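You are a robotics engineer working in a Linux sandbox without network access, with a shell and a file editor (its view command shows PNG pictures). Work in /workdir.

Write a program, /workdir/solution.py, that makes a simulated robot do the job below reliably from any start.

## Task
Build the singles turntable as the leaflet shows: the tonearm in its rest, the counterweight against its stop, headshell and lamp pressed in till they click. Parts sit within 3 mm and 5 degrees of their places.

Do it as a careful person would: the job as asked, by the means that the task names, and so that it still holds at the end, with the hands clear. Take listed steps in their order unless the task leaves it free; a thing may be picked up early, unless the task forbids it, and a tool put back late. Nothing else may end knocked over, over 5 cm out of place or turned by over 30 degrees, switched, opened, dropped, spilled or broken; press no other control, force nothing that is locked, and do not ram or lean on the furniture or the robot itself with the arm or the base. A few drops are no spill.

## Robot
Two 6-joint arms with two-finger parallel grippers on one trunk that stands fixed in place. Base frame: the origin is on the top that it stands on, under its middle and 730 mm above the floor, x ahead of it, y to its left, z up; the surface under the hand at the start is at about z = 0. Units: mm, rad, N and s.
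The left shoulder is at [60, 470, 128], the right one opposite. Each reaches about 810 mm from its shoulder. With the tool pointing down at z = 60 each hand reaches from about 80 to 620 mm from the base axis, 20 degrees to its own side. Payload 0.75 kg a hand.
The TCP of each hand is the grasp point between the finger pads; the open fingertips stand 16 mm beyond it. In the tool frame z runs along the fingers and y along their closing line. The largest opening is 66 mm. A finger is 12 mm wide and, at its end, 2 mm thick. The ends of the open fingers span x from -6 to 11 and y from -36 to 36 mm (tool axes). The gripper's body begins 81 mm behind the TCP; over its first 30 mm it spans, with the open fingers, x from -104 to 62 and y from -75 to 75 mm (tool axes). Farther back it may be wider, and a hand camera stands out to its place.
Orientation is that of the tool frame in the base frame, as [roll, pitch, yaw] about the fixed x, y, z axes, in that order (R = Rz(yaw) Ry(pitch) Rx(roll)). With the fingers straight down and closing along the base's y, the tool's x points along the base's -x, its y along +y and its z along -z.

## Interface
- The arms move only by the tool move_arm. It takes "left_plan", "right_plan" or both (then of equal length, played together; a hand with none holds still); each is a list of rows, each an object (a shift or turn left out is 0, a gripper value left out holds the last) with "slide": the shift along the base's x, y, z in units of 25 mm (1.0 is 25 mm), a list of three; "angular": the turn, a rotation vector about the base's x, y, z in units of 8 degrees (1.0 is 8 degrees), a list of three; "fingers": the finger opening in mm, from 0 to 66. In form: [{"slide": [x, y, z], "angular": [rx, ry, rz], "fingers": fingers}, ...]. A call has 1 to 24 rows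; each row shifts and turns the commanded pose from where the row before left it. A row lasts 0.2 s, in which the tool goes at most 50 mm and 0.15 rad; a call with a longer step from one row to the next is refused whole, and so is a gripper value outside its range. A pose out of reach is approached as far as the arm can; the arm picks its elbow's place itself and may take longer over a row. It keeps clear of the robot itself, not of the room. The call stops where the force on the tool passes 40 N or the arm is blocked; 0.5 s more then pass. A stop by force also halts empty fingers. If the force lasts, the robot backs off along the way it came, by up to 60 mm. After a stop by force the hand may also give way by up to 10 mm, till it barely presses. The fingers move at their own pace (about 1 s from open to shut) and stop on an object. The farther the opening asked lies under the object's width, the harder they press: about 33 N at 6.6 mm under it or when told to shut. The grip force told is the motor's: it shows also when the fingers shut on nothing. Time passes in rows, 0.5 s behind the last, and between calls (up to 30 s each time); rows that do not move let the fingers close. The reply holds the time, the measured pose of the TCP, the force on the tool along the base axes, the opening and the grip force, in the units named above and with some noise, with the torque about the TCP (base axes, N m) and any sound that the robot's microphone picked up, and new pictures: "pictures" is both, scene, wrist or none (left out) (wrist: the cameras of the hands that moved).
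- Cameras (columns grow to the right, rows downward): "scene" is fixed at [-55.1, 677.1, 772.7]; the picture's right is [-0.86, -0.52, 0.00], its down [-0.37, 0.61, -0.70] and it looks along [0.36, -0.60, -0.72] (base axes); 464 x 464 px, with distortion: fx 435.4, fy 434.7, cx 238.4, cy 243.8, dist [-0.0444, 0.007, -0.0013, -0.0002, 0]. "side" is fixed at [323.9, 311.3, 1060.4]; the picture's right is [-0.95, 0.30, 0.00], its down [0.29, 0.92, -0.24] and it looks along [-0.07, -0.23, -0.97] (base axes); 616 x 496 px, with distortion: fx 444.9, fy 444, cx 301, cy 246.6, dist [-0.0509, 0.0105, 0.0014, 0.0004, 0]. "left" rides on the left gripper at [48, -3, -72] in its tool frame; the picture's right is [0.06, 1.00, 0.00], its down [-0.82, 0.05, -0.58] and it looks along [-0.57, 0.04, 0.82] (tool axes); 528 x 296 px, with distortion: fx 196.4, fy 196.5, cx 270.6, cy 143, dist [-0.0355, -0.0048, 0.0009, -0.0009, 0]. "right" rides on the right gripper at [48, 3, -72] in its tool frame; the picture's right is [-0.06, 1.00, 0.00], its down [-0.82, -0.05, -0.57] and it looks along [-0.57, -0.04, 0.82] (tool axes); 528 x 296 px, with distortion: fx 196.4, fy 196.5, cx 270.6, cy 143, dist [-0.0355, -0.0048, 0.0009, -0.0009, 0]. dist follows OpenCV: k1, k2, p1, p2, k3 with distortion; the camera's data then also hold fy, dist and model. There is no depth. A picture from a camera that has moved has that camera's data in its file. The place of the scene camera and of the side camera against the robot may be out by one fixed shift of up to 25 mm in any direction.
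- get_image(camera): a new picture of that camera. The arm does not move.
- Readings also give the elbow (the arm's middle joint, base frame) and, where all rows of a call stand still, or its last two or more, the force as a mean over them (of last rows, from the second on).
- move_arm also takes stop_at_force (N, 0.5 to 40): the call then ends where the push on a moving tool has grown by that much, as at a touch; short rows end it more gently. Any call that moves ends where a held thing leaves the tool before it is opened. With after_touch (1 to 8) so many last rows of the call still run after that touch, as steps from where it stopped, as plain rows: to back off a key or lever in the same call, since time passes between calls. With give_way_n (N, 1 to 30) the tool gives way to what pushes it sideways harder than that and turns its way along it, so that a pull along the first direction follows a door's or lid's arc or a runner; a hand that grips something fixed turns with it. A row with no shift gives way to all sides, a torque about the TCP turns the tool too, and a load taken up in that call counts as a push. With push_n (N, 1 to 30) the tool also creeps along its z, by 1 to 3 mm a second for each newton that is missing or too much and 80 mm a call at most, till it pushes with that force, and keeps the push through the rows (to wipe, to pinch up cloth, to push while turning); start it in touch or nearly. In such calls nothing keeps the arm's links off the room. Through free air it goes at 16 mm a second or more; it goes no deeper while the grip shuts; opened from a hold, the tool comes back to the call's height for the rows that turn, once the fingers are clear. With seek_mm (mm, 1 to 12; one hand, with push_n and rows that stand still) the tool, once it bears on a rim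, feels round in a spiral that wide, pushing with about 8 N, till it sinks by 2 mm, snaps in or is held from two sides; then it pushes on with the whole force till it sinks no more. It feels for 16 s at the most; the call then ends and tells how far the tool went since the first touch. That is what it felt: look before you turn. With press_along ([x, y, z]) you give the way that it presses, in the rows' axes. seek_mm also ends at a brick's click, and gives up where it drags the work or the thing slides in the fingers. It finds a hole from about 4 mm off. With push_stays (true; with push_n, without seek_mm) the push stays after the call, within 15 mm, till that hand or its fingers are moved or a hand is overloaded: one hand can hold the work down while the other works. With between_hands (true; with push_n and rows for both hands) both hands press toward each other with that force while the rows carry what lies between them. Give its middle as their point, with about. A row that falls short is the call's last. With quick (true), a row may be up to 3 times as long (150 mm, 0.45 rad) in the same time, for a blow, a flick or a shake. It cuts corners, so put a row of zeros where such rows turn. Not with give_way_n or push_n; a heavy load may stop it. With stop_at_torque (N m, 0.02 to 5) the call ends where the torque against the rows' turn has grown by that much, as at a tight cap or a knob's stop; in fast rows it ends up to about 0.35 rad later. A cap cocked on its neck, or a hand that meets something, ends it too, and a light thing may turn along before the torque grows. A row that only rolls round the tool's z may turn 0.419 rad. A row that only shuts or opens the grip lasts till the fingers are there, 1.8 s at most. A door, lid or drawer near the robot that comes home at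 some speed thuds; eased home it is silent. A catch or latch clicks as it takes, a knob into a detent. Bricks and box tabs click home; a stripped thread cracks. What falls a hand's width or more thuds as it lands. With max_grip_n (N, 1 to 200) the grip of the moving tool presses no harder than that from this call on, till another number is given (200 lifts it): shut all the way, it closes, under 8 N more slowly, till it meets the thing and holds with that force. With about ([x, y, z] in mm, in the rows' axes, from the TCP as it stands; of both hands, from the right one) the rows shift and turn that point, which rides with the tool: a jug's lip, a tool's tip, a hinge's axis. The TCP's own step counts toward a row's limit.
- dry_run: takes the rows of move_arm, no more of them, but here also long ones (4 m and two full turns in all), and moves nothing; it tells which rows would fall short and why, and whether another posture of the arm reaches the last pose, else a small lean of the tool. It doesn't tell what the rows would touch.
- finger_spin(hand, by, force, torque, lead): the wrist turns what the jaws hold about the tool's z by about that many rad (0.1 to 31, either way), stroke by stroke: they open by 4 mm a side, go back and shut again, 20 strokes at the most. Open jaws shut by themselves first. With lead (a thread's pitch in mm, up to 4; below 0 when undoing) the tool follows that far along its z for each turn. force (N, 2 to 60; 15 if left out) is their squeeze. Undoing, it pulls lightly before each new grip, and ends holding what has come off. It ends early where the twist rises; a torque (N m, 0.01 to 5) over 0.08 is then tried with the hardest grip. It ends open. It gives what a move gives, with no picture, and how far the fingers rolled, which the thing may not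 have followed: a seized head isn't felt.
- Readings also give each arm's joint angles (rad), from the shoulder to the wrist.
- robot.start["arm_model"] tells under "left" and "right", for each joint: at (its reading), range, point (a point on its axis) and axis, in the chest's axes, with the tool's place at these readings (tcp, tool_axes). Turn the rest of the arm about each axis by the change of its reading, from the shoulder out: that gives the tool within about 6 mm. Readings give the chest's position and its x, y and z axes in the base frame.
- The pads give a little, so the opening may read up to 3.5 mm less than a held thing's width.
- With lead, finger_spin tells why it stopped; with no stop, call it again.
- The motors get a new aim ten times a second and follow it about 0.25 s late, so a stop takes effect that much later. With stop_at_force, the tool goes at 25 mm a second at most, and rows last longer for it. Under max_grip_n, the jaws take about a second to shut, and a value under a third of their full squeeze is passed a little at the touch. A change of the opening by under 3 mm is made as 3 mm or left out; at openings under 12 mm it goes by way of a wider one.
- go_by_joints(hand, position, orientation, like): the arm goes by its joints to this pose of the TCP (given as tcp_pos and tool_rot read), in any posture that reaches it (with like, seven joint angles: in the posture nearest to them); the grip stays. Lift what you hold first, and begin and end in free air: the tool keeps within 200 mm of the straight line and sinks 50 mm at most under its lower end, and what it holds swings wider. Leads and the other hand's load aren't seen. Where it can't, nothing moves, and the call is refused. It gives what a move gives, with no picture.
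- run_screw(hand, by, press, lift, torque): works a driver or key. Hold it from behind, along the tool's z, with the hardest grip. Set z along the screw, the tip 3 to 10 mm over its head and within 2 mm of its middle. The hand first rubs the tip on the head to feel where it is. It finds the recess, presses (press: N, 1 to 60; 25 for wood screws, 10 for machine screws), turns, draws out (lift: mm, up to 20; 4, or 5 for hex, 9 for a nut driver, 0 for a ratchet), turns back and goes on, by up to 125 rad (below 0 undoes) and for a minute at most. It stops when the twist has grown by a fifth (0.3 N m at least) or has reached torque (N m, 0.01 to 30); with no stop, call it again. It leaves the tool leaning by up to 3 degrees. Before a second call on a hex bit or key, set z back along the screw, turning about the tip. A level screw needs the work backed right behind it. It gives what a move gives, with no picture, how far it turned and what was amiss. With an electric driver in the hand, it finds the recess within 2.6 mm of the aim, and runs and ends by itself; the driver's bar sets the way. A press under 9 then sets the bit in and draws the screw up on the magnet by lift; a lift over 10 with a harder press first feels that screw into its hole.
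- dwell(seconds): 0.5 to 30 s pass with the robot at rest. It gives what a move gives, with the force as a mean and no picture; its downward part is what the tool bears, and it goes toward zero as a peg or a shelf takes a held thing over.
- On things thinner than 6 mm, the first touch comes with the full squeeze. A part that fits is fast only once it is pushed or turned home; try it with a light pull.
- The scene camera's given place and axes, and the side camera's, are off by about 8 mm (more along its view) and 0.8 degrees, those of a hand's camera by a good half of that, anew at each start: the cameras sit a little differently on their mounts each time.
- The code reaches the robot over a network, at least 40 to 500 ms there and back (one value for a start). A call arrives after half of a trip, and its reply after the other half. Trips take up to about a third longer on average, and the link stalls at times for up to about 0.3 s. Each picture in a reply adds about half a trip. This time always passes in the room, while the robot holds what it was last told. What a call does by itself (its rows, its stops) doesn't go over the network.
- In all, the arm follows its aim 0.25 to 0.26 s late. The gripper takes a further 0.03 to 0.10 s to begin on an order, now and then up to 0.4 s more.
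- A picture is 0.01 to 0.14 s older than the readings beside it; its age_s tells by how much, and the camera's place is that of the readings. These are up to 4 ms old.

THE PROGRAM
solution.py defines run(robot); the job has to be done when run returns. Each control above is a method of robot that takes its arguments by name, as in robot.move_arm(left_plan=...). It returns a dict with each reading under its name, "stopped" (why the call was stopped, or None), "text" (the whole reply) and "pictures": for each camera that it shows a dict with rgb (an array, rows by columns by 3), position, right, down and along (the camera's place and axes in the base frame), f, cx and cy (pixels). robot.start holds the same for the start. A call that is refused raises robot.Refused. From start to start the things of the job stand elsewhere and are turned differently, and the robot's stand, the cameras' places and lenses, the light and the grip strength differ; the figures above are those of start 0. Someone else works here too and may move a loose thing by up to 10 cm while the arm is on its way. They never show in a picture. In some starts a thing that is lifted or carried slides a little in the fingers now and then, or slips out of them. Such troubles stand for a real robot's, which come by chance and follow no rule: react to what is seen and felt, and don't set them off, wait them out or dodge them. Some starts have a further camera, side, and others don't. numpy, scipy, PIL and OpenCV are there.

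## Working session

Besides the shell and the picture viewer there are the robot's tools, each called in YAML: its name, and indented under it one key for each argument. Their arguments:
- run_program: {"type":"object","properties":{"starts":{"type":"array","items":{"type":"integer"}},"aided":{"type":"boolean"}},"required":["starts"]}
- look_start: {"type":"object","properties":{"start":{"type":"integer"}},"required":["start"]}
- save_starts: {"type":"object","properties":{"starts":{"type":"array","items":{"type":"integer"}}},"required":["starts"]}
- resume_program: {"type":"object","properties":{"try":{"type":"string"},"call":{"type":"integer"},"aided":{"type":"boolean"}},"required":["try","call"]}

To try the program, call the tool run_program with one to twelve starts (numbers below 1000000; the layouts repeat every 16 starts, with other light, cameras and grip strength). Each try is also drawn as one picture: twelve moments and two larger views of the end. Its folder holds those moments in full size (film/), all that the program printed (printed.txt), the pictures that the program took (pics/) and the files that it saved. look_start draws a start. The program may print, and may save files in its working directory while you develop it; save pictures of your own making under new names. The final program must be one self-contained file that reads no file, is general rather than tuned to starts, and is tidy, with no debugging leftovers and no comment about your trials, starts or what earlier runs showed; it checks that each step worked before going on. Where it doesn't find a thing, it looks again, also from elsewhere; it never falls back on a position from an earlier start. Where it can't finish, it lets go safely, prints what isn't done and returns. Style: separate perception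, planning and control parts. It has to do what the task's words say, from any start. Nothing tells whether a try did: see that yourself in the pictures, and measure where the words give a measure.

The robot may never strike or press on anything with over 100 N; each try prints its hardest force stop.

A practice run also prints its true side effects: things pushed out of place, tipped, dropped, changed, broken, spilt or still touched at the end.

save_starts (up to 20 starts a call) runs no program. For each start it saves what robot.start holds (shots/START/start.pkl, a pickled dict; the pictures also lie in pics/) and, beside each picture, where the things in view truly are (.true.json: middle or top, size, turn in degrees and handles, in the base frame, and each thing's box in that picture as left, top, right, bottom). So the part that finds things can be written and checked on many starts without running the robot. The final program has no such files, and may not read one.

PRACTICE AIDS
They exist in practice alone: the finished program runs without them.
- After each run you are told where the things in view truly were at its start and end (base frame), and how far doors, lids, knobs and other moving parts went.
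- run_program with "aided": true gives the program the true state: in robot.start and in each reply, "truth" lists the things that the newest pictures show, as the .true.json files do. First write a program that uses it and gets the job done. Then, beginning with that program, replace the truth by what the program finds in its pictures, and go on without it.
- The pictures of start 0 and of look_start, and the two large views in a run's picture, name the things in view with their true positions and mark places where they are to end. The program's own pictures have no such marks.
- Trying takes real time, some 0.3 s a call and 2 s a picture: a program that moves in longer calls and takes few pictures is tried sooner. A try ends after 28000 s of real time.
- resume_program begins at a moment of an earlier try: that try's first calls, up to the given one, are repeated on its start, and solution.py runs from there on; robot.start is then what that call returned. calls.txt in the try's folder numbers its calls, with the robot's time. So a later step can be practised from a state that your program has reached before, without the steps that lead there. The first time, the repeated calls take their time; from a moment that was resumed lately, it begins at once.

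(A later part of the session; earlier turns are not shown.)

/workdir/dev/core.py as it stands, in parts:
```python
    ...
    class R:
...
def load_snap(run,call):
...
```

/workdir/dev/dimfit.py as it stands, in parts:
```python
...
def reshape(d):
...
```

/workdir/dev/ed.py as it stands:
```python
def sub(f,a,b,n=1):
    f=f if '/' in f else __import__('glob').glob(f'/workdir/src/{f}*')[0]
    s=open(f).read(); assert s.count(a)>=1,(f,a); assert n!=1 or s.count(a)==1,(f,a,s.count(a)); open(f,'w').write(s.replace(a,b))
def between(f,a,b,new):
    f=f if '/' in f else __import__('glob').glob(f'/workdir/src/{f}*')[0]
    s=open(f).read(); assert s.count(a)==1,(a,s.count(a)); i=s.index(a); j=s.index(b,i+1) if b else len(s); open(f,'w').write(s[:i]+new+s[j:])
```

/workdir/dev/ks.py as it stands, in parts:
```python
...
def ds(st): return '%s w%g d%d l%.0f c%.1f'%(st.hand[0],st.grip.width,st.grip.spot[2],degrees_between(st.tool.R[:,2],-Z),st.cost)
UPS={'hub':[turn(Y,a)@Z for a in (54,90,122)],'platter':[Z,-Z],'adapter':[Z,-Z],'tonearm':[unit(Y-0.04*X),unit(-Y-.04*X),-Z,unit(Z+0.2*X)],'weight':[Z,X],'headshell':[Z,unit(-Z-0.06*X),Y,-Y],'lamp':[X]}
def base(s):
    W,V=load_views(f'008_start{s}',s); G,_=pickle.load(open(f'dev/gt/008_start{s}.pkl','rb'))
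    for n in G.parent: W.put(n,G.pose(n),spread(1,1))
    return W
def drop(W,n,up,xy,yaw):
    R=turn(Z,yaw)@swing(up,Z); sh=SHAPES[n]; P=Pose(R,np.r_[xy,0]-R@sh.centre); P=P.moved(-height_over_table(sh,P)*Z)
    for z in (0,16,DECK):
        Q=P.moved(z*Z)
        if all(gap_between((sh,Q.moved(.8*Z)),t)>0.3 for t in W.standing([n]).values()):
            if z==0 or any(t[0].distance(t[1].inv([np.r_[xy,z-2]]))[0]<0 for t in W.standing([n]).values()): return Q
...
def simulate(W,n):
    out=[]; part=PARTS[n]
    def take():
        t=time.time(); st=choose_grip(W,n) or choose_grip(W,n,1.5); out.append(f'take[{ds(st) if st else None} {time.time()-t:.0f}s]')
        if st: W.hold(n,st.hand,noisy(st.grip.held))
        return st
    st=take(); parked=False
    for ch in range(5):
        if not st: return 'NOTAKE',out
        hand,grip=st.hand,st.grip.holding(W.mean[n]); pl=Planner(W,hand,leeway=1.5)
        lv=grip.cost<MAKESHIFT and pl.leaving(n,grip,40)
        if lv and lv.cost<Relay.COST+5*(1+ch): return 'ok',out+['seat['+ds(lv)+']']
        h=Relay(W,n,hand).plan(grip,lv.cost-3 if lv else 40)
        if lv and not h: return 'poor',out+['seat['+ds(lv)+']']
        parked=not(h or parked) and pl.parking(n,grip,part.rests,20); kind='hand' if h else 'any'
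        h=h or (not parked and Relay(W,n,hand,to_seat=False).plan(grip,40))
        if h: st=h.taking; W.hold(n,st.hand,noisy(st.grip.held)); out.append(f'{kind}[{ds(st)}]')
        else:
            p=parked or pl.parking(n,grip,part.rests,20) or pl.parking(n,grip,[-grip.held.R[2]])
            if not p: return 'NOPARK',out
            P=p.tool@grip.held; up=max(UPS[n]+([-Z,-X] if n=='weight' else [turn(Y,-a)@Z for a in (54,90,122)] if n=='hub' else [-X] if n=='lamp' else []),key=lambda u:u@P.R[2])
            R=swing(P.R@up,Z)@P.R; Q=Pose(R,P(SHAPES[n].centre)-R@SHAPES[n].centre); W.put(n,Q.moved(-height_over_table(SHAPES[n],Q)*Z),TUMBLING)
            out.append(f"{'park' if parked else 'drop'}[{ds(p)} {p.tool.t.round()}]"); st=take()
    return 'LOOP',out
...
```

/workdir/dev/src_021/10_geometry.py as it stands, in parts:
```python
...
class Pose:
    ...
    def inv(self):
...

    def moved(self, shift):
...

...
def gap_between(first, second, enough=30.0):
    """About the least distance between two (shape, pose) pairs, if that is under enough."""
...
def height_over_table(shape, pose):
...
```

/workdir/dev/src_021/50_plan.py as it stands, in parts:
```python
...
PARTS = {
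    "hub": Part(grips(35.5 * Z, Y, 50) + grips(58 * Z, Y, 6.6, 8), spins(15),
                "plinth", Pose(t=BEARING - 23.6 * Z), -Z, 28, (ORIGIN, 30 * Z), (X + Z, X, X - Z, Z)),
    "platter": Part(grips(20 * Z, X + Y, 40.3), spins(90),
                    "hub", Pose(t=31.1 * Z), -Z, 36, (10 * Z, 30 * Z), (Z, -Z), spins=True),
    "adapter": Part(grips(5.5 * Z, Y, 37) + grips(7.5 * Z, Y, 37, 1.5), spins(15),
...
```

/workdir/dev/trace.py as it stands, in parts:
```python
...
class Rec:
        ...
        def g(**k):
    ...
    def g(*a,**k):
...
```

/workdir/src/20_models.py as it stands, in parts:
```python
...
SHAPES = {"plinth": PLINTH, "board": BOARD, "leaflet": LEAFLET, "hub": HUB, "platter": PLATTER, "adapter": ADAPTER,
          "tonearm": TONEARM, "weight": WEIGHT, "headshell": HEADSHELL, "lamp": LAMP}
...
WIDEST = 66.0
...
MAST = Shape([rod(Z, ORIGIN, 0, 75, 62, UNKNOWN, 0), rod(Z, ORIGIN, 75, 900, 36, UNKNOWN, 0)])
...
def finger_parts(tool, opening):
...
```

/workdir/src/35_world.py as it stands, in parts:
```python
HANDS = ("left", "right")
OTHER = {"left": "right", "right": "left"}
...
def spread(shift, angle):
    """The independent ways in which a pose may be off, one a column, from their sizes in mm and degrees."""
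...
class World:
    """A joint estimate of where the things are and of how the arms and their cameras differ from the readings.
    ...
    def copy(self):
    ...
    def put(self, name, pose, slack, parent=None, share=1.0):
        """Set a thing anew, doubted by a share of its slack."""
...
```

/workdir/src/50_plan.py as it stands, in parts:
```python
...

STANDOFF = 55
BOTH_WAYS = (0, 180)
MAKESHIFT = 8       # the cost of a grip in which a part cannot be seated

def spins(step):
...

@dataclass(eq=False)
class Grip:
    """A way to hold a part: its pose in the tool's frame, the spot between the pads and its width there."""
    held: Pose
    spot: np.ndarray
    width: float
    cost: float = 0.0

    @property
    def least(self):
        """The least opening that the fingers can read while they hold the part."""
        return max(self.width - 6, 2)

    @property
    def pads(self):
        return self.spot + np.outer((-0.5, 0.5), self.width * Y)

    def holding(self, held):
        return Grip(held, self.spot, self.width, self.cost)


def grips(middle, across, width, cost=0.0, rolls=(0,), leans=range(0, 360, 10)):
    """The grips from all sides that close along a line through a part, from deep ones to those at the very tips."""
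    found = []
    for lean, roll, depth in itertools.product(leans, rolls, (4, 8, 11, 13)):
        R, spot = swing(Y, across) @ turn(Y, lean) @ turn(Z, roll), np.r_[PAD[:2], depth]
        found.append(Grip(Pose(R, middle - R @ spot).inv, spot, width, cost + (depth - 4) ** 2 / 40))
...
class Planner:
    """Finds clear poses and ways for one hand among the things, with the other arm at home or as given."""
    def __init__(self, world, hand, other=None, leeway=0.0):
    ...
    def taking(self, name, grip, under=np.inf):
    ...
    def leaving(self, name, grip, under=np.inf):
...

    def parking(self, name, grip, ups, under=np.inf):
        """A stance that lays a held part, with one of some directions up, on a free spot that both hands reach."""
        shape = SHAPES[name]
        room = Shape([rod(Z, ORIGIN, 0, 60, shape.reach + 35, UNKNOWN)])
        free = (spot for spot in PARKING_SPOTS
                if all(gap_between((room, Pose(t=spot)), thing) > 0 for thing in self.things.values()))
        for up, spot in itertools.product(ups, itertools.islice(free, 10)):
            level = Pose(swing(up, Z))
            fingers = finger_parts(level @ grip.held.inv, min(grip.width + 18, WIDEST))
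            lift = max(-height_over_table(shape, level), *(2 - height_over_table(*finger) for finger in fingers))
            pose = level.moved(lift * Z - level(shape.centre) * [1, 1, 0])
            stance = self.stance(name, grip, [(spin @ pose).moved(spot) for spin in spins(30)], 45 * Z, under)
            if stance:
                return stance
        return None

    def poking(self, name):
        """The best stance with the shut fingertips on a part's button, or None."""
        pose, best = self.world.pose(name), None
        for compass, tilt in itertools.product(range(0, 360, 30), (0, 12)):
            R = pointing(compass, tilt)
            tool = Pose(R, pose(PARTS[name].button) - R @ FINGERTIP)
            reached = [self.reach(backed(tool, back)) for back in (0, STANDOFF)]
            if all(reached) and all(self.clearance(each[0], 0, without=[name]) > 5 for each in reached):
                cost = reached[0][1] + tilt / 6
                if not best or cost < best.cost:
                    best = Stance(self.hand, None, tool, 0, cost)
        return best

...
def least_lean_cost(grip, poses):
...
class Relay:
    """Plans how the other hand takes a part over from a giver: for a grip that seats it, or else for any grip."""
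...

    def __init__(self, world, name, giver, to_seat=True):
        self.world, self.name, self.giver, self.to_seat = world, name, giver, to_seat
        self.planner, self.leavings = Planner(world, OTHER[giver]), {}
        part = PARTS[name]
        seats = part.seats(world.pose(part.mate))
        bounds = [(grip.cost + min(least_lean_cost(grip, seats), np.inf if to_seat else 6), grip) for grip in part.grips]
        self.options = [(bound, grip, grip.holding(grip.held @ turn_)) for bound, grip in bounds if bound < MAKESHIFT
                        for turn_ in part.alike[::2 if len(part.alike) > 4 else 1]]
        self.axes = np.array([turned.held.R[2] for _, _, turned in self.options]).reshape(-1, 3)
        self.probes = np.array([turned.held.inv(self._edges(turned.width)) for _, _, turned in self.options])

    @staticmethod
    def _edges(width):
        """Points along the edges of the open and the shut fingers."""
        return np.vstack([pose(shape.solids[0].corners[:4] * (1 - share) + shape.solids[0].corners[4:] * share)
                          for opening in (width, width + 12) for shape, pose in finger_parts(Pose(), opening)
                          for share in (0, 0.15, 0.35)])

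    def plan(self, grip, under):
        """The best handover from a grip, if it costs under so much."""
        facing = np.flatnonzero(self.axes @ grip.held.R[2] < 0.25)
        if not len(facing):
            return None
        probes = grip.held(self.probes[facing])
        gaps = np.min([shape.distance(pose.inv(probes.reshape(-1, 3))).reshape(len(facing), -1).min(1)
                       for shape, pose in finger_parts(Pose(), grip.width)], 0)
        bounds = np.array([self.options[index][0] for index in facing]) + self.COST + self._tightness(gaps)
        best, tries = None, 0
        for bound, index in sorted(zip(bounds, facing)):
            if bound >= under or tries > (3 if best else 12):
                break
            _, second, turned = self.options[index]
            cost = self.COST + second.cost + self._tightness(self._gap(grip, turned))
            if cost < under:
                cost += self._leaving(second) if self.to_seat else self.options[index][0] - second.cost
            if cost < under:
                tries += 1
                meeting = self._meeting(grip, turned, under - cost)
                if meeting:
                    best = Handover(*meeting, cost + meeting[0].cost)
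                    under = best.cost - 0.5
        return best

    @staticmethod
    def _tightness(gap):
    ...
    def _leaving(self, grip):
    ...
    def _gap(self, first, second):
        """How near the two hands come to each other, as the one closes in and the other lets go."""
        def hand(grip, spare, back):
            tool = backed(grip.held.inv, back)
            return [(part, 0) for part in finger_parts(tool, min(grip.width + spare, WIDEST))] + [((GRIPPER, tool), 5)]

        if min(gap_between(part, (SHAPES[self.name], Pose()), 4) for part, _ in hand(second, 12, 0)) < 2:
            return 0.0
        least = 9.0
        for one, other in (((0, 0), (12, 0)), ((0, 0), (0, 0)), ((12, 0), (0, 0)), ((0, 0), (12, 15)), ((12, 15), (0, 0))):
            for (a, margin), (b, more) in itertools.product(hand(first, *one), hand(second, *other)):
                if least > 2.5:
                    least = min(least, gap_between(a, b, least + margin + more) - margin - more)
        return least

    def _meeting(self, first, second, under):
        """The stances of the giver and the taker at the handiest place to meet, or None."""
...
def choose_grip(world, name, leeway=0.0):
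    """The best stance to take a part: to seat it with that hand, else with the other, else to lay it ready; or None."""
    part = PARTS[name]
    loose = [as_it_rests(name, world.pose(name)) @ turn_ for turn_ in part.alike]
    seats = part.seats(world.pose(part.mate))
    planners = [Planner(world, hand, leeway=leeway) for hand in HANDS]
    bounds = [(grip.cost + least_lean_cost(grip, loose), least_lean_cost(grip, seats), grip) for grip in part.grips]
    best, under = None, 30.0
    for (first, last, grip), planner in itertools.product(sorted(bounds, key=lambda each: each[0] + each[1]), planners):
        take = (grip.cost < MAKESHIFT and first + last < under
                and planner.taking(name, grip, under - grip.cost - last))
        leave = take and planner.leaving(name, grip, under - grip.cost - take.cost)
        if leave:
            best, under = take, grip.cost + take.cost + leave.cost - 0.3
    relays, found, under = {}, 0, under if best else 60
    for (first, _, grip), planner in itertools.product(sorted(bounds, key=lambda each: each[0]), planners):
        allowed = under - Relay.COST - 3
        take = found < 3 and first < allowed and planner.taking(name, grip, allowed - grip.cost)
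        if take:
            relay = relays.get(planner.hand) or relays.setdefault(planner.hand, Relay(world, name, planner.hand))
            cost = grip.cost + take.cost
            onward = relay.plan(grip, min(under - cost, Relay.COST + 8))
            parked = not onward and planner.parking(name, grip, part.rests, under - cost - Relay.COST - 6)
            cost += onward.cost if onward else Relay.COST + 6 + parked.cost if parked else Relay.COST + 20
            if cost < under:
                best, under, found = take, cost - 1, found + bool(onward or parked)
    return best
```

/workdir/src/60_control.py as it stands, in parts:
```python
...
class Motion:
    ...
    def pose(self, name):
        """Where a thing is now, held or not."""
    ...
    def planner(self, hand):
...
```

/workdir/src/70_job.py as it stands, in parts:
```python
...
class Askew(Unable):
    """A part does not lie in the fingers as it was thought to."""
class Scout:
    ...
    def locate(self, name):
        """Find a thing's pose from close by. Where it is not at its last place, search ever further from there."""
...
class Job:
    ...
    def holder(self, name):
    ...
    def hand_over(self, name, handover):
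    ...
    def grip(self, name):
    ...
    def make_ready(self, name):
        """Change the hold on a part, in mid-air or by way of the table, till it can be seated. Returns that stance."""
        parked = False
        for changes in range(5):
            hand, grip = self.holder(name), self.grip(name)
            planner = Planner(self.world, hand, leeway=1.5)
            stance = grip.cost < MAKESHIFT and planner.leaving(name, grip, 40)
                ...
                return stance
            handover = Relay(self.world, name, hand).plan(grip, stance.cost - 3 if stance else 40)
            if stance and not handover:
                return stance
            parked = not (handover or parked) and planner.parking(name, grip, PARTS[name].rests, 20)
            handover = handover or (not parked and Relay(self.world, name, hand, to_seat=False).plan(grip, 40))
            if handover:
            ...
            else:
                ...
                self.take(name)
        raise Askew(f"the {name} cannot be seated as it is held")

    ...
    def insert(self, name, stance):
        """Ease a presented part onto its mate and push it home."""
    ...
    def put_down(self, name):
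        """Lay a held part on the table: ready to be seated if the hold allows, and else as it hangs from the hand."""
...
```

```bash
cd /workdir && export OMP_NUM_THREADS=1 OPENBLAS_NUM_THREADS=1 && ls dev/gt | tr '\n' ' '; python - <<'E'
import sys; sys.path.insert(0,'dev')
from ed import *
between('dev/ks.py','def base(s):','def drop','''def base(s):
    return pickle.loads(pickle.dumps(BASES[s%len(BASES)]))
BASES=[]
for f in sorted(glob.glob('runs/02[01]_start*')):
    c=min(int(g.split('snap')[1][:-4]) for g in glob.glob(f+'/snap*.pkl')); G=load_snap(f[5:],c)[0]['world']; W=World(G.linkages,{h:G.mean[h,'mount'] for h in HANDS})
    for n in G.parent:
        if G.parent[n] not in HANDS: W.put(n,G.mean[n] if G.parent[n] is None else G.mean['plinth']@G.mean[n],spread(1,1))
    if 'plinth' in W.parent and 'platter' in W.parent: BASES.append(W)
''')
sub('dev/ks.py',"return pickle.loads(pickle.dumps(BASES[s%len(BASES)]))","return BASES[s%len(BASES)].copy()")
E
(timeout 570 python dev/ks.py 1 24 tonearm,headshell > /tmp/k1.txt 2>&1 &) ; timeout 570 python dev/ks.py 2 30 hub,platter,adapter,weight,lamp > /tmp/k2.txt 2>&1; cat /tmp/k1.txt /tmp/k2.txt | cut -c1-230
```

```text
005_start1.pkl 008_start10.pkl 008_start14.pkl 008_start15.pkl 008_start2.pkl 008_start3.pkl 008_start4.pkl 008_start7.pkl 008_start9.pkl ok 0 7 tonearm 0 [269. -43.  60.] 3s take[l w25.8 d8 l10 c0.8 2s] hand[r w25.8 d8 l50 c0.1] seat[r w25.8 d8 l10 c2.0]
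ok 1 8 headshell 0 [169.   5.  11.] 1s take[r w18 d11 l10 c2.7 1s] seat[r w18 d11 l14 c0.7]
poor 2 7 tonearm 1 [416. -69.  14.] 2s take[r w25.8 d11 l20 c1.2 1s] seat[r w25.8 d11 l71 c19.5]
NOPARK 3 10 headshell 1 [ 403. -276.   28.] 5s take[r w18 d8 l0 c1.0 5s]
ok 4 13 tonearm 2 [375. 143.  19.] 23s take[l w25.8 d8 l0 c0.3 22s] hand[r w25.8 d4 l91 c1.9] seat[r w25.8 d4 l2 c0.4]
ok 5 10 headshell 2 [411. 176.   9.] 2s take[l w18.9 d11 l0 c0.2 1s] drop[l w18.9 d11 l0 c0.3 [269. 216.  19.]] take[l w54 d8 l10 c4.3 1s] hand[r w18 d4 l51 c0.3] seat[r w18 d4 l1 c0.1]
ok 6 0 tonearm 3 [ 174. -155.   60.] 0s take[r w25.8 d4 l1 c0.2 0s] seat[r w25.8 d4 l6 c0.4]
NOTAKE 7 11 headshell 3 [ 282. -161.   55.] 1s take[None 1s]
LOOP 8 0 tonearm 0 [ 226. -196.   60.] 33s take[r w25.8 d8 l2 c0.1 17s] any[l w25.8 d8 l45 c0.1] park[l w25.8 d8 l3 c0.0 [247. 256.  30.]] take[l w25.8 d4 l1 c0.0 3s] drop[l w25.8 d4 l9 c0.2 [247. 257.  27.]] take[l w25.8 d4 l1 c0
ok 9 3 headshell 0 [ 348. -152.   27.] 4s take[r w18 d11 l30 c6.0 4s] park[r w18 d11 l31 c2.8 [ 452. -192.   18.]] take[r w18 d8 l0 c0.4 0s] seat[r w18 d8 l2 c0.1]
ok 10 3 tonearm 1 [393. -56.  14.] 1s take[r w25.8 d8 l2 c0.2 1s] hand[l w25.8 d4 l46 c0.2] seat[l w25.8 d4 l1 c0.9]
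ok 11 13 headshell 1 [ 146. -286.   28.] 3s take[r w54 d11 l0 c2.4 2s] hand[l w18 d4 l90 c1.9] seat[l w18 d4 l2 c0.1]
ok 12 14 tonearm 2 [ 137. -347.   35.] 3s take[r w25.8 d13 l30 c4.4 2s] hand[l w8.4 d8 l79 c1.1] seat[l w8.4 d8 l3 c0.6]
ok 13 9 headshell 2 [ 261. -180.   25.] 1s take[r w54 d8 l10 c4.1 1s] hand[l w18 d4 l46 c0.3] seat[l w18 d4 l2 c0.9]
ok 14 14 tonearm 3 [ 186. -384.   14.] 0s take[r w25.8 d11 l1 c1.7 0s] seat[r w25.8 d11 l10 c1.1]
ok 15 12 headshell 3 [ 187. -220.    9.] 2s take[r w18.9 d11 l0 c0.4 1s] drop[r w18.9 d11 l0 c0.0 [131.  -4.  20.]] take[l w54 d8 l10 c4.2 1s] hand[r w18 d4 l50 c0.4] seat[r w18 d4 l2 c0.3]
ok 16 14 tonearm 0 [ 464. -398.   14.] 1s take[r w25.8 d8 l2 c0.1 1s] hand[l w25.8 d8 l46 c0.2] seat[l w25.8 d8 l12 c0.6]
ok 17 2 headshell 0 [190.   8.  56.] 5s take[l w54 d4 l0 c1.8 4s] park[l w54 d4 l2 c0.4 [268. 314.  20.]] take[l w18 d8 l0 c0.4 0s] seat[l w18 d8 l2 c0.1]
ok 18 7 tonearm 1 [261.  -1.  60.] 3s take[l w25.8 d11 l10 c3.9 2s] hand[r w8.4 d13 l42 c0.2] seat[r w8.4 d13 l9 c1.4]
NOTAKE 19 7 headshell 1 [457.  20.  12.] 2s take[None 2s]
ok 20 2 tonearm 2 [ 266. -172.   35.] 2s take[r w25.8 d8 l0 c0.0 1s] hand[l w25.8 d4 l90 c1.8] seat[l w25.8 d4 l3 c0.9]
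ok 21 11 headshell 2 [ 219. -146.   55.] 7s take[r w54 d11 l10 c2.9 2s] any[l w18 d4 l51 c0.4] drop[l w18 d4 l0 c1.7 [271. 173.  18.]] take[l w54 d11 l0 c2.5 3s] hand[r w18 d4 l89 c1.9] seat[r w18 d4 l1 c0.1]
ok 22 4 tonearm 3 [ 445. -399.   14.] 0s take[r w25.8 d4 l1 c0.3 0s] seat[r w25.8 d4 l10 c0.5]
NOTAKE 23 12 headshell 3 [458.  96.   9.] 1s take[None 1s]
ok 0 13 hub 0 [334.  74.  71.] 2s take[l w50 d8 l24 c1.8 2s] seat[l w50 d8 l31 c3.1]
ok 1 4 platter 0 [137. 141.  58.] 4s take[l w40.3 d11 l0 c0.0 4s] seat[l w40.3 d11 l4 c0.0]
ok 2 0 adapter 0 [ 397. -392.   24.] 6s take[r w37 d13 l0 c0.6 5s] seat[r w37 d13 l2 c0.8]
ok 3 9 weight 0 [ 147. -147.   10.] 35s take[r w31.5 d11 l0 c0.0 33s] hand[l w31.5 d4 l45 c0.2] seat[l w31.5 d4 l31 c2.7]
ok 4 15 lamp 0 [425. 116.   7.] 15s take[l w14 d13 l0 c0.3 14s] hand[r w14 d11 l54 c0.3] seat[r w14 d11 l19 c0.7]
ok 5 9 hub 1 [ 228. -331.   41.] 11s take[r w6.6 d4 l0 c2.0 9s] hand[l w50 d8 l50 c0.2] seat[l w50 d8 l11 c0.9]
ok 6 6 platter 1 [192. 119.  59.] 11s take[l w40.3 d13 l10 c2.5 7s] hand[r w40.3 d8 l89 c1.8] seat[r w40.3 d8 l1 c3.1]
ok 7 11 adapter 1 [333. 243.   8.] 25s take[l w37 d11 l0 c0.0 18s] hand[r w37 d13 l89 c1.9] seat[r w37 d13 l1 c0.3]
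ok 8 3 weight 1 [ 349. -258.   32.] 0s take[r w31.5 d4 l0 c0.2 0s] seat[r w31.5 d4 l15 c0.5]
ok 9 7 lamp 0 [ 272. -226.   23.] 20s take[r w14 d13 l0 c0.0 14s] park[r w14 d13 l5 c0.8 [130.   3.  20.]] take[l w14 d13 l30 c5.3 6s] seat[l w14 d13 l61 c11.2]
ok 10 5 hub 2 [240. 106.  68.] 6s take[l w50 d4 l2 c0.0 5s] hand[r w50 d8 l58 c0.6] seat[r w50 d8 l34 c3.3]
ok 11 0 platter 0 [240. 250.  13.] 11s take[l w40.3 d8 l0 c0.0 10s] seat[l w40.3 d8 l2 c4.7]
ok 12 4 adapter 0 [ 197. -366.   24.] 6s take[r w37 d13 l0 c1.0 5s] seat[r w37 d13 l0 c2.3]
ok 13 9 weight 0 [ 342. -233.   26.] 11s take[r w31.5 d11 l60 c9.9 11s] seat[r w31.5 d11 l30 c2.2]
ok 14 5 lamp 0 [ 218. -385.    7.] 12s take[r w14 d13 l0 c0.0 11s] hand[l w14 d11 l56 c0.4] seat[l w14 d11 l19 c0.8]
ok 15 1 hub 0 [ 269. -321.   42.] 1s take[r w50 d8 l14 c0.5 1s] seat[r w50 d8 l39 c5.8]
ok 16 4 platter 1 [338. 145.  58.] 10s take[l w40.3 d13 l10 c1.4 6s] hand[r w40.3 d8 l89 c1.8] seat[r w40.3 d8 l1 c2.9]
ok 17 11 adapter 1 [ 444. -136.    8.] 32s take[r w37 d11 l10 c0.8 25s] hand[l w37 d13 l86 c1.6] seat[l w37 d13 l1 c0.5]
ok 18 12 weight 1 [ 451. -371.   16.] 1s take[r w31.5 d4 l10 c0.8 1s] seat[r w31.5 d4 l19 c1.6]
ok 19 2 lamp 0 [365. 232.   7.] 13s take[l w14 d11 l0 c1.4 11s] hand[r w14 d11 l58 c0.6] seat[r w14 d11 l23 c1.1]
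ok 20 1 hub 1 [ 424. -380.   25.] 1s take[r w50 d8 l40 c3.4 1s] seat[r w50 d8 l48 c6.3]
ok 21 3 platter 0 [131. 211.  58.] 4s take[l w40.3 d11 l0 c0.0 4s] seat[l w40.3 d11 l0 c0.5]
ok 22 8 adapter 0 [178. 215.   8.] 5s take[l w37 d13 l0 c1.1 4s] seat[l w37 d13 l1 c1.2]
ok 23 5 weight 0 [163. 211.  10.] 25s take[l w31.5 d8 l0 c1.2 23s] hand[r w31.5 d8 l50 c0.4] seat[r w31.5 d8 l18 c1.5]
ok 24 10 lamp 0 [ 330. -282.   23.] 3s take[r w14 d13 l40 c7.2 3s] seat[r w14 d13 l51 c6.2]
ok 25 1 hub 2 [ 332. -278.   39.] 11s take[r w50 d11 l41 c4.8 8s] hand[l w50 d4 l81 c1.6] seat[l w50 d4 l0 c2.6]
ok 26 13 platter 1 [332. 237.  59.] 7s take[l w40.3 d13 l0 c1.2 4s] hand[r w40.3 d11 l82 c1.4] park[r w40.3 d11 l17 c0.6 [ 443. -405.   33.]] take[r w40.3 d11 l20 c0.8 1s] seat[r w40.3 d11 l22 c4.0]
ok 27 0 adapter 1 [447. 150.   8.] 26s take[l w37 d11 l0 c0.0 19s] hand[r w37 d13 l90 c1.9] seat[r w37 d13 l0 c1.3]
ok 28 9 weight 1 [149. 225.  16.] 2s take[l w31.5 d8 l20 c1.2 2s] seat[l w31.5 d8 l25 c2.0]
ok 29 6 lamp 0 [ 159. -237.    7.] 16s take[r w14 d11 l0 c1.3 15s] hand[l w14 d11 l54 c0.3] seat[l w14 d11 l19 c0.7]
```

```bash
cd /workdir && export OMP_NUM_THREADS=1 OPENBLAS_NUM_THREADS=1 && python - <<'E'
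import sys; sys.path.insert(0,'dev')
from ed import *
f='50'
between(f,'    def parking(','    def poking(','''    def parking(self, name, grip, ups, under=np.inf):
        """A stance that lays a held part, with one of some directions up, on a free spot near the middle."""
        shape = SHAPES[name]
        spots = [spot for spot in PARKING_SPOTS if np.linalg.norm(spot - self.linkage.base.t) < 660]
        for level in (Pose(swing(up, Z)) for up in ups):
            fingers = finger_parts(level @ grip.held.inv, min(grip.width + 18, WIDEST))
            lift = max(-height_over_table(shape, level), *(2 - height_over_table(*finger) for finger in fingers))
            poses = [spin @ level.moved(lift * Z - level(shape.centre) * [1, 1, 0]) for spin in spins(30)]
            free = (self._free(name, [pose.moved(spot) for pose in poses]) for spot in spots)
            for placed in itertools.islice(filter(None, free), 12 * (least_lean_cost(grip, poses) < under)):
                stance = self.stance(name, grip, placed, 45 * Z, under)
                if stance:
                    return stance
        return None

    def _free(self, name, poses):
        """Those of a part's poses that keep well away from all else."""
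        others = [thing for other, thing in self.things.items() if other != name] + [(MAST, Pose())]
        return [pose for pose in poses if all(gap_between((SHAPES[name], pose), other) >= 30 for other in others)]

''')
sub(f,'''    def __init__(self, world, name, giver, to_seat=True):
        self.world, self.name, self.giver, self.to_seat = world, name, giver, to_seat
        self.planner, self.leavings = Planner(world, OTHER[giver]), {}''','''    def __init__(self, world, name, giver, leeway=0.0, to_seat=True):
        self.world, self.name, self.giver, self.to_seat = world, name, giver, to_seat
        self.planner, self.leavings, self.least = Planner(world, OTHER[giver], leeway=leeway), {}, 4 - leeway''')
sub(f,'''    @staticmethod
    def _tightness(gap):
        return np.where(gap < 2.5, np.inf, 5 * (1 - (np.minimum(gap, 9) - 2.5) / 6.5) ** 2)''','''    def _tightness(self, gap):
        return np.where(gap < self.least, np.inf, (9 - np.minimum(gap, 9)) ** 2 / 8)''')
sub(f,"if least > 2.5:","if least > self.least:")
sub(f,"Relay(world, name, planner.hand))","Relay(world, name, planner.hand, leeway))")
sub(f,'STANDOFF = 55\n','STANDOFF = 55\nLEEWAY = 1.5        # by how much nearer than at first planned a hand may come to things, if need be\n')
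f='70'
sub(f,"Relay(self.world, name, hand).plan","Relay(self.world, name, hand, LEEWAY).plan")
sub(f,"Relay(self.world, name, hand, to_seat=False)","Relay(self.world, name, hand, LEEWAY, to_seat=False)")
sub(f,"leeway=1.5","leeway=LEEWAY",0)
sub('dev/ks.py',"Relay(W,n,hand)","Relay(W,n,hand,1.5)")
sub('dev/ks.py',"Relay(W,n,hand,to_seat","Relay(W,n,hand,1.5,to_seat")
E
(timeout 570 python dev/ks.py 1 40 tonearm,headshell > /tmp/k1.txt 2>&1 &) ; timeout 570 python dev/ks.py 3 30 hub,platter,adapter,weight,lamp > /tmp/k2.txt 2>&1; cat /tmp/k1.txt /tmp/k2.txt | cut -d' ' -f1 | sort | uniq -c;  cat /tmp/k1.txt /tmp/k2.txt | grep -E "^[^o]|drop|any|park" | cut -c1-300
```

```text
      2 LOOP
      3 NOTAKE
     64 ok
      1 poor
poor 2 7 tonearm 1 [416. -69.  14.] 1s take[r w25.8 d11 l20 c1.2 1s] seat[r w25.8 d11 l71 c19.5]
LOOP 3 10 headshell 1 [ 403. -276.   28.] 27s take[r w18 d8 l0 c1.0 3s] drop[r w18 d8 l0 c1.7 [ 449. -353.   18.]] take[r w18 d8 l0 c1.1 5s] drop[r w18 d8 l0 c1.7 [ 133. -216.   18.]] take[r w18 d8 l0 c1.0 4s] drop[r w18 d8 l0 c1.5 [ 453. -355.   18.]] take[r w18 d8 l0 c1.0 4s] drop[r w18 d8 l0 c0.1
LOOP 5 6 headshell 2 [ 469. -242.    9.] 8s take[r w18.9 d11 l0 c0.3 3s] drop[r w18.9 d11 l0 c2.8 [446. -37.  20.]] take[r w18.9 d11 l0 c2.9 1s] drop[r w18.9 d11 l0 c0.2 [ 448. -143.   21.]] take[r w18.9 d11 l0 c0.2 1s] drop[r w18.9 d11 l0 c2.6 [446. -39.  24.]] take[r w18.9 d11 l0 c2.8 1s] drop[r w
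NOTAKE 7 12 headshell 3 [198. 242.   9.] 1s take[None 1s]
ok 13 15 headshell 2 [ 363. -298.   25.] 4s take[r w18.9 d11 l0 c0.1 3s] drop[r w18.9 d11 l0 c2.1 [399.  -9.  22.]] take[l w54 d8 l10 c5.3 1s] hand[r w18 d4 l48 c0.2] seat[r w18 d4 l2 c0.1]
ok 15 1 headshell 3 [ 138. -357.    9.] 8s take[r w54 d11 l30 c4.2 2s] any[l w18 d4 l59 c0.6] drop[l w18 d4 l0 c1.7 [133.  -9.  18.]] take[l w54 d11 l0 c2.5 3s] hand[r w18 d4 l90 c1.8] seat[r w18 d4 l4 c0.2]
ok 17 0 headshell 0 [143. 142.  11.] 6s take[l w18 d8 l0 c0.4 2s] park[l w18 d8 l2 c2.0 [445.  54.  20.]] take[l w18 d8 l0 c1.9 2s] drop[l w18 d8 l2 c2.3 [445.  37.  20.]] take[r w18 d13 l20 c4.7 1s] seat[r w18 d13 l19 c1.0]
ok 18 14 tonearm 1 [ 466. -136.   14.] 2s take[r w8.4 d8 l18 c0.9 1s] hand[l w25.8 d4 l47 c0.2] park[l w25.8 d4 l13 c0.7 [400.  42.  24.]] take[r w25.8 d4 l21 c1.6 0s] seat[r w25.8 d4 l12 c0.5]
ok 25 5 headshell 0 [333. -76.  11.] 3s take[r w18 d11 l30 c6.3 2s] park[r w18 d11 l30 c2.4 [137. -12.  23.]] take[l w18 d8 l0 c0.3 0s] seat[l w18 d8 l1 c0.4]
ok 34 3 tonearm 1 [ 281. -329.   30.] 3s take[r w8.4 d8 l18 c0.7 2s] hand[l w25.8 d4 l47 c0.2] park[l w25.8 d4 l14 c0.8 [400.  42.  24.]] take[r w25.8 d4 l21 c1.6 0s] seat[r w25.8 d4 l11 c0.4]
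ok 35 1 headshell 1 [183. 232.  12.] 7s take[l w18 d11 l20 c2.0 2s] drop[l w18 d11 l0 c0.0 [130.   3.  25.]] take[l w54 d11 l0 c2.4 4s] hand[r w18 d4 l90 c1.9] seat[r w18 d4 l2 c0.2]
ok 36 12 tonearm 2 [167. 215.  19.] 11s take[l w25.8 d8 l0 c0.0 8s] hand[r w25.8 d4 l85 c1.7] park[r w25.8 d4 l6 c0.1 [130. -37.  26.]] take[l w25.8 d4 l21 c0.9 1s] drop[l w25.8 d4 l8 c0.1 [130. -39.  27.]] take[l w25.8 d4 l21 c0.9 1s] seat[l w25.8 d4 l10 c2.3]
ok 37 4 headshell 2 [ 336. -260.   25.] 7s take[r w54 d13 l50 c7.4 6s] park[r w54 d13 l41 c9.9 [ 400. -145.   24.]] take[r w18 d8 l10 c1.3 0s] seat[r w18 d8 l12 c0.5]
ok 39 0 headshell 3 [ 423. -159.    9.] 6s take[r w54 d11 l10 c1.2 2s] any[l w18 d4 l50 c0.3] drop[l w18 d4 l0 c3.3 [442.  54.  18.]] take[l w54 d11 l0 c4.3 3s] hand[r w18 d4 l89 c1.8] seat[r w18 d4 l3 c0.1]
NOTAKE 1 1 platter 0 [ 133. -358.   13.] 5s take[None 5s]
NOTAKE 9 15 lamp 0 [266.  -1.  53.] 111s take[None 111s]
ok 14 15 lamp 0 [ 396. -159.    7.] 35s take[r w14 d13 l20 c2.1 20s] park[r w14 d13 l21 c3.5 [400.  34.  18.]] take[l w14 d11 l0 c1.7 14s] hand[r w14 d13 l56 c0.4] seat[r w14 d13 l21 c1.0]
```

```bash
cd /workdir && export OMP_NUM_THREADS=1 OPENBLAS_NUM_THREADS=1 && python - <<'E'
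import sys; sys.path.insert(0,'dev')
from ed import *
f='50'
between(f,'@dataclass\nclass Handover','''    @staticmethod
    def _edges''','''@dataclass
class Handover:
    """The stances of two hands that meet in mid-air, and the cost of that and of seating the part after it."""
    giving: Stance
    taking: Stance
    cost: float


HANDING, PARKING, STRANDED = 12, 18, 45     # the costs of a handover, of a new grip from the table, and of neither


class Relay:
    """Plans how the other hand takes a part over from a giver, in a grip that suits its seat."""

    def __init__(self, world, name, giver, leeway=0.0):
        self.world, self.name, self.giver = world, name, giver
        self.planner, self.leavings, self.least = Planner(world, OTHER[giver], leeway=leeway), {}, 4 - leeway
        part = PARTS[name]
        seats = part.seats(world.pose(part.mate))
        bounds = [(grip.cost + least_lean_cost(grip, seats), grip) for grip in part.grips]
        self.options = [(bound, grip, grip.holding(grip.held @ turn_)) for bound, grip in bounds if bound < MAKESHIFT
                        for turn_ in part.alike[::2 if len(part.alike) > 4 else 1]]
        self.axes = np.array([turned.held.R[2] for _, _, turned in self.options]).reshape(-1, 3)
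        self.probes = np.array([turned.held.inv(self._edges(turned.width)) for _, _, turned in self.options])

''')
between(f,'''        bounds = np.array([self.options[index][0] for index in facing])''','''    def _tightness''','''        best, tries = None, 0
        bounds = np.array([self.options[index][0] for index in facing]) + HANDING + self._tightness(gaps)
        for bound, index in sorted(zip(bounds, facing)):
            if bound >= under or tries > (5 if best else 12):
                break
            least, second, turned = self.options[index]
            cost = HANDING + self._tightness(self._gap(grip, turned))
            if cost + least < under:
                cost += min(second.cost + self._leaving(second), least + PARKING)
                meeting = cost < under and self._meeting(grip, turned, under - cost)
                tries += cost < under
                if meeting:
                    best = Handover(*meeting, cost + meeting[0].cost)
                    under = best.cost - 0.5
        return best

''')
between(f,'''    relays, found, under = {}, 0''',None,'''    if under < HANDING + 3:
        return best
    relays, found, under = {hand: Relay(world, name, hand, leeway) for hand in HANDS}, 0, under if best else np.inf
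    for (first, _, grip), planner in itertools.product(sorted(bounds, key=lambda each: each[0]), planners):
        allowed = min(under - HANDING, 25)
        take = found < 4 and first < allowed and planner.taking(name, grip, allowed - grip.cost)
        if take:
            cost = grip.cost + take.cost
            onward = min(under - cost, STRANDED)
            parked = planner.parking(name, grip, part.rests, min(onward - PARKING, 12))
            onward = PARKING + parked.cost if parked else onward
            handover = relays[planner.hand].plan(grip, onward)
            if parked or handover or not best:
                best, under = take, cost + (handover.cost if handover else onward) - 1
                found += under < HANDING + PARKING
    return best
''')
f='70'
between(f,'''        parked = False
        for changes''','''        raise Askew(f"the {name} cannot be seated''','''        parked = None
        for changes in range(5):
            hand, grip = self.holder(name), self.grip(name)
            planner = Planner(self.world, hand, leeway=LEEWAY)
            stance = grip.cost < MAKESHIFT and planner.leaving(name, grip, 35)
            cost = stance.cost - 5 * (1 + changes) if stance else STRANDED
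            if cost < HANDING:
                return stance
            parked = not parked and planner.parking(name, grip, PARTS[name].rests, min(cost - PARKING, 16))
            handover = Relay(self.world, name, hand, LEEWAY).plan(grip, PARKING + parked.cost if parked else cost)
            if handover:
                parked = None
                self.hand_over(name, handover)
            elif stance and not parked:
                return stance
            else:
                self.put_down(name)
                self.scout.locate(name)
                self.take(name)
''')
between('dev/ks.py','''        lv=grip.cost<MAKESHIFT''','''        if h: st=''','''        lv=grip.cost<MAKESHIFT and pl.leaving(n,grip,35); cost=lv.cost-5*(1+ch) if lv else STRANDED
        if cost<HANDING: return 'ok',out+['seat['+ds(lv)+']']
        parked=not parked and pl.parking(n,grip,part.rests,min(cost-PARKING,16)); kind='hand'
        h=Relay(W,n,hand,1.5).plan(grip,PARKING+parked.cost if parked else cost)
        if h: parked=None
        if lv and not h and not parked: return 'poor',out+['seat['+ds(lv)+']']
''')
E
grep -n "Relay.COST\|self.COST" src/*.py
(timeout 570 python dev/ks.py 1 40 tonearm,headshell > /tmp/k1.txt 2>&1 &) ; timeout 570 python dev/ks.py 3 30 hub,platter,adapter,weight,lamp > /tmp/k2.txt 2>&1; cat /tmp/k1.txt /tmp/k2.txt | cut -d' ' -f1 | sort | uniq -c;  cat /tmp/k1.txt /tmp/k2.txt | grep -E "^[^o]|drop|hand.*hand|[0-9][0-9]s take" | cut -c1-260
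```

```text
      7 LOOP
      2 NOPARK
      2 NOTAKE
     57 ok
      1 poor
poor 2 7 tonearm 1 [416. -69.  14.] 1s take[r w25.8 d11 l20 c1.2 1s] seat[r w25.8 d11 l71 c19.5]
LOOP 3 10 headshell 1 [ 403. -276.   28.] 24s take[r w54 d13 l0 c0.6 12s] hand[l w18 d4 l90 c1.9] park[l w18 d4 l1 c3.5 [445.  49.  18.]] take[l w18 d8 l0 c1.8 2s] drop[l w18 d8 l1 c0.3 [445. 139.  20.]] take[l w18 d8 l0 c0.3 2s] park[l w18 d8 l4 c0.2 [445. 13
ok 4 8 tonearm 2 [ 132. -229.   19.] 30s take[r w25.8 d8 l0 c0.0 27s] hand[l w25.8 d4 l90 c1.8] park[l w25.8 d4 l1 c0.0 [130.  35.  27.]] take[r w25.8 d4 l21 c0.9 1s] seat[r w25.8 d4 l10 c1.7]
LOOP 5 6 headshell 2 [ 367. -316.   25.] 13s take[r w54 d11 l10 c0.5 4s] hand[l w18 d4 l52 c0.5] park[l w18 d4 l3 c1.7 [262. 231.  18.]] take[l w18 d8 l0 c0.3 2s] drop[l w18 d8 l1 c0.6 [262. 229.  19.]] take[l w18 d8 l0 c0.3 2s] park[l w18 d8 l1 c0.6 [263. 229
ok 7 13 headshell 3 [366. -61.   9.] 2s take[r w18.9 d11 l20 c1.7 1s] drop[r w18.9 d11 l0 c0.1 [402. -94.  27.]] take[r w54 d11 l10 c1.0 1s] hand[l w18 d4 l50 c0.2] seat[l w18 d4 l3 c0.2]
LOOP 9 0 headshell 0 [336. 160.  11.] 16s take[l w18 d8 l0 c0.6 2s] park[l w18 d8 l3 c2.1 [445.  53.  19.]] take[l w18 d8 l0 c1.9 2s] drop[l w18 d8 l1 c1.6 [445.  53.  20.]] take[l w18 d8 l0 c1.9 2s] park[l w18 d8 l1 c2.1 [445.  54.  19.]] take[l w18 d8 l0 c1.
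ok 11 1 headshell 1 [ 204. -130.   12.] 12s take[r w54 d13 l0 c3.0 11s] hand[l w18 d4 l89 c1.8] seat[l w18 d4 l0 c0.2]
ok 12 7 tonearm 2 [ 272. -347.   35.] 30s take[r w25.8 d4 l0 c0.5 28s] hand[l w8.4 d4 l85 c1.6] seat[l w8.4 d4 l11 c2.0]
ok 20 7 tonearm 2 [ 371. -200.   35.] 20s take[r w25.8 d8 l0 c0.1 18s] hand[l w25.8 d4 l87 c1.6] park[l w25.8 d4 l6 c0.1 [130.  35.  26.]] take[r w25.8 d4 l21 c0.9 1s] seat[r w25.8 d4 l11 c1.9]
LOOP 21 6 headshell 2 [373. -38.  55.] 6s take[r w18.9 d11 l0 c5.2 1s] drop[r w18.9 d11 l0 c2.8 [446. -37.  22.]] take[r w18.9 d8 l0 c5.4 1s] drop[r w18.9 d8 l0 c3.0 [446. -36.  20.]] take[r w18.9 d8 l0 c5.4 1s] drop[r w18.9 d8 l0 c3.6 [447. -37.  19.]] take[r
ok 23 0 headshell 3 [ 160. -159.   55.] 10s take[r w54 d11 l10 c0.3 6s] hand[l w18 d4 l50 c0.3] park[l w18 d4 l1 c3.4 [445.  50.  18.]] take[l w18 d8 l0 c1.9 3s] drop[l w18 d8 l2 c3.5 [445.  36.  19.]] take[r w18 d13 l20 c4.7 1s] seat[r w18 d13 l23 c1.5]
LOOP 29 12 headshell 2 [419.  63.  55.] 7s take[l w18.9 d8 l0 c4.9 1s] drop[l w18.9 d8 l0 c1.7 [129.  -9.  18.]] take[l w18.9 d8 l0 c2.6 1s] drop[l w18.9 d8 l0 c1.2 [129.  -7.  18.]] take[l w18.9 d8 l0 c2.6 1s] drop[l w18.9 d8 l0 c1.7 [128.  -9.  18.]] take[l 
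LOOP 31 6 headshell 3 [ 262. -291.   25.] 13s take[r w54 d11 l10 c0.8 4s] hand[l w18 d4 l48 c0.3] park[l w18 d4 l0 c1.7 [262. 229.  18.]] take[l w18 d8 l0 c0.3 2s] drop[l w18 d8 l2 c0.8 [263. 228.  19.]] take[l w18 d8 l0 c0.3 2s] park[l w18 d8 l3 c0.1 [262. 23
LOOP 35 6 headshell 1 [ 278. -216.   12.] 18s take[r w54 d13 l0 c0.5 6s] hand[l w18 d4 l90 c1.8] park[l w18 d4 l1 c1.7 [264. 228.  18.]] take[l w18 d8 l0 c0.3 2s] drop[l w18 d8 l1 c0.4 [263. 229.  20.]] take[l w18 d8 l0 c0.3 2s] park[l w18 d8 l1 c0.7 [263. 228
ok 36 4 tonearm 2 [ 279. -369.   35.] 60s take[r w25.8 d8 l0 c0.0 57s] hand[l w25.8 d4 l89 c1.8] park[l w25.8 d4 l0 c0.9 [400.  41.  26.]] take[r w25.8 d4 l21 c1.6 0s] seat[r w25.8 d4 l9 c0.3]
ok 37 4 headshell 2 [332. -46.  55.] 6s take[r w18.9 d8 l0 c2.6 5s] drop[r w18.9 d8 l0 c2.1 [400. -10.  20.]] take[l w54 d11 l10 c1.7 1s] hand[r w18 d4 l49 c0.2] seat[r w18 d4 l0 c0.1]
NOTAKE 39 3 headshell 3 [262. 173.  55.] 1s take[None 1s]
NOTAKE 1 1 platter 0 [ 133. -358.   13.] 6s take[None 6s]
ok 3 13 weight 0 [397. -64.  10.] 27s take[r w31.5 d11 l0 c0.1 26s] hand[l w31.5 d4 l44 c0.2] seat[l w31.5 d4 l15 c0.6]
ok 4 7 lamp 0 [358.  -0.  53.] 17s take[l w14 d13 l30 c3.4 17s] seat[l w14 d13 l59 c9.9]
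NOPARK 6 0 platter 1 [301. 202.  13.] 28s take[l w40.3 d13 l10 c2.5 23s] hand[r w40.3 d4 l89 c1.7]
ok 7 14 adapter 1 [346.  77.  53.] 69s take[r w37 d11 l20 c2.6 53s] hand[l w37 d4 l83 c1.5] park[l w37 d4 l3 c3.5 [400.   0.  18.]] take[l w37 d13 l10 c0.8 13s] seat[l w37 d13 l9 c0.5]
ok 9 11 lamp 0 [ 414. -129.    7.] 43s take[r w14 d13 l18 c8.2 42s] hand[l w14 d11 l60 c0.6] seat[l w14 d11 l21 c0.9]
ok 13 5 weight 0 [ 407. -243.   26.] 37s take[r w31.5 d11 l0 c0.0 35s] hand[l w31.5 d8 l50 c0.3] seat[l w31.5 d8 l17 c1.7]
ok 14 12 lamp 0 [265. -27.  53.] 38s take[r w14 d13 l40 c6.0 37s] hand[l w14 d11 l64 c0.8] seat[l w14 d11 l16 c0.5]
NOPARK 16 11 platter 1 [357.  90.  58.] 38s take[l w40.3 d13 l10 c2.1 31s] hand[r w40.3 d4 l89 c1.8]
ok 17 4 adapter 1 [ 153. -139.   53.] 55s take[r w37 d11 l0 c0.0 36s] hand[l w37 d4 l91 c1.9] park[l w37 d4 l1 c4.4 [401.  -2.  18.]] take[l w37 d13 l10 c0.8 16s] seat[l w37 d13 l7 c0.1]
ok 19 2 lamp 0 [ 380. -381.    7.] 21s take[r w14 d13 l0 c0.0 20s] hand[l w14 d11 l57 c0.4] seat[l w14 d11 l24 c1.2]
ok 20 3 hub 1 [ 235. -259.   41.] 11s take[r w50 d4 l10 c0.2 6s] hand[l w50 d8 l51 c0.3] seat[l w50 d8 l3 c3.0]
ok 23 2 weight 0 [370. -34.  10.] 25s take[r w31.5 d11 l10 c0.7 24s] hand[l w31.5 d4 l46 c0.2] seat[l w31.5 d4 l16 c0.6]
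ok 24 9 lamp 0 [ 143. -153.    7.] 27s take[r w14 d11 l0 c1.5 26s] hand[l w14 d11 l57 c0.4] seat[l w14 d11 l21 c0.9]
ok 25 10 hub 2 [181. -92.  68.] 11s take[r w50 d4 l2 c0.1 7s] hand[l w50 d8 l59 c0.5] seat[l w50 d8 l4 c0.0]
ok 26 6 platter 1 [ 270. -257.   29.] 19s take[r w40.3 d13 l10 c2.5 12s] hand[l w40.3 d4 l87 c1.6] park[l w40.3 d4 l2 c0.0 [266. 269.  25.]] take[l w40.3 d11 l0 c0.0 4s] seat[l w40.3 d11 l2 c0.0]
ok 27 14 adapter 1 [383. 172.   8.] 48s take[l w37 d11 l0 c0.0 31s] hand[r w37 d4 l91 c1.9] park[r w37 d4 l3 c3.6 [403.   1.  19.]] take[l w37 d13 l10 c0.8 14s] seat[l w37 d13 l12 c0.3]
```

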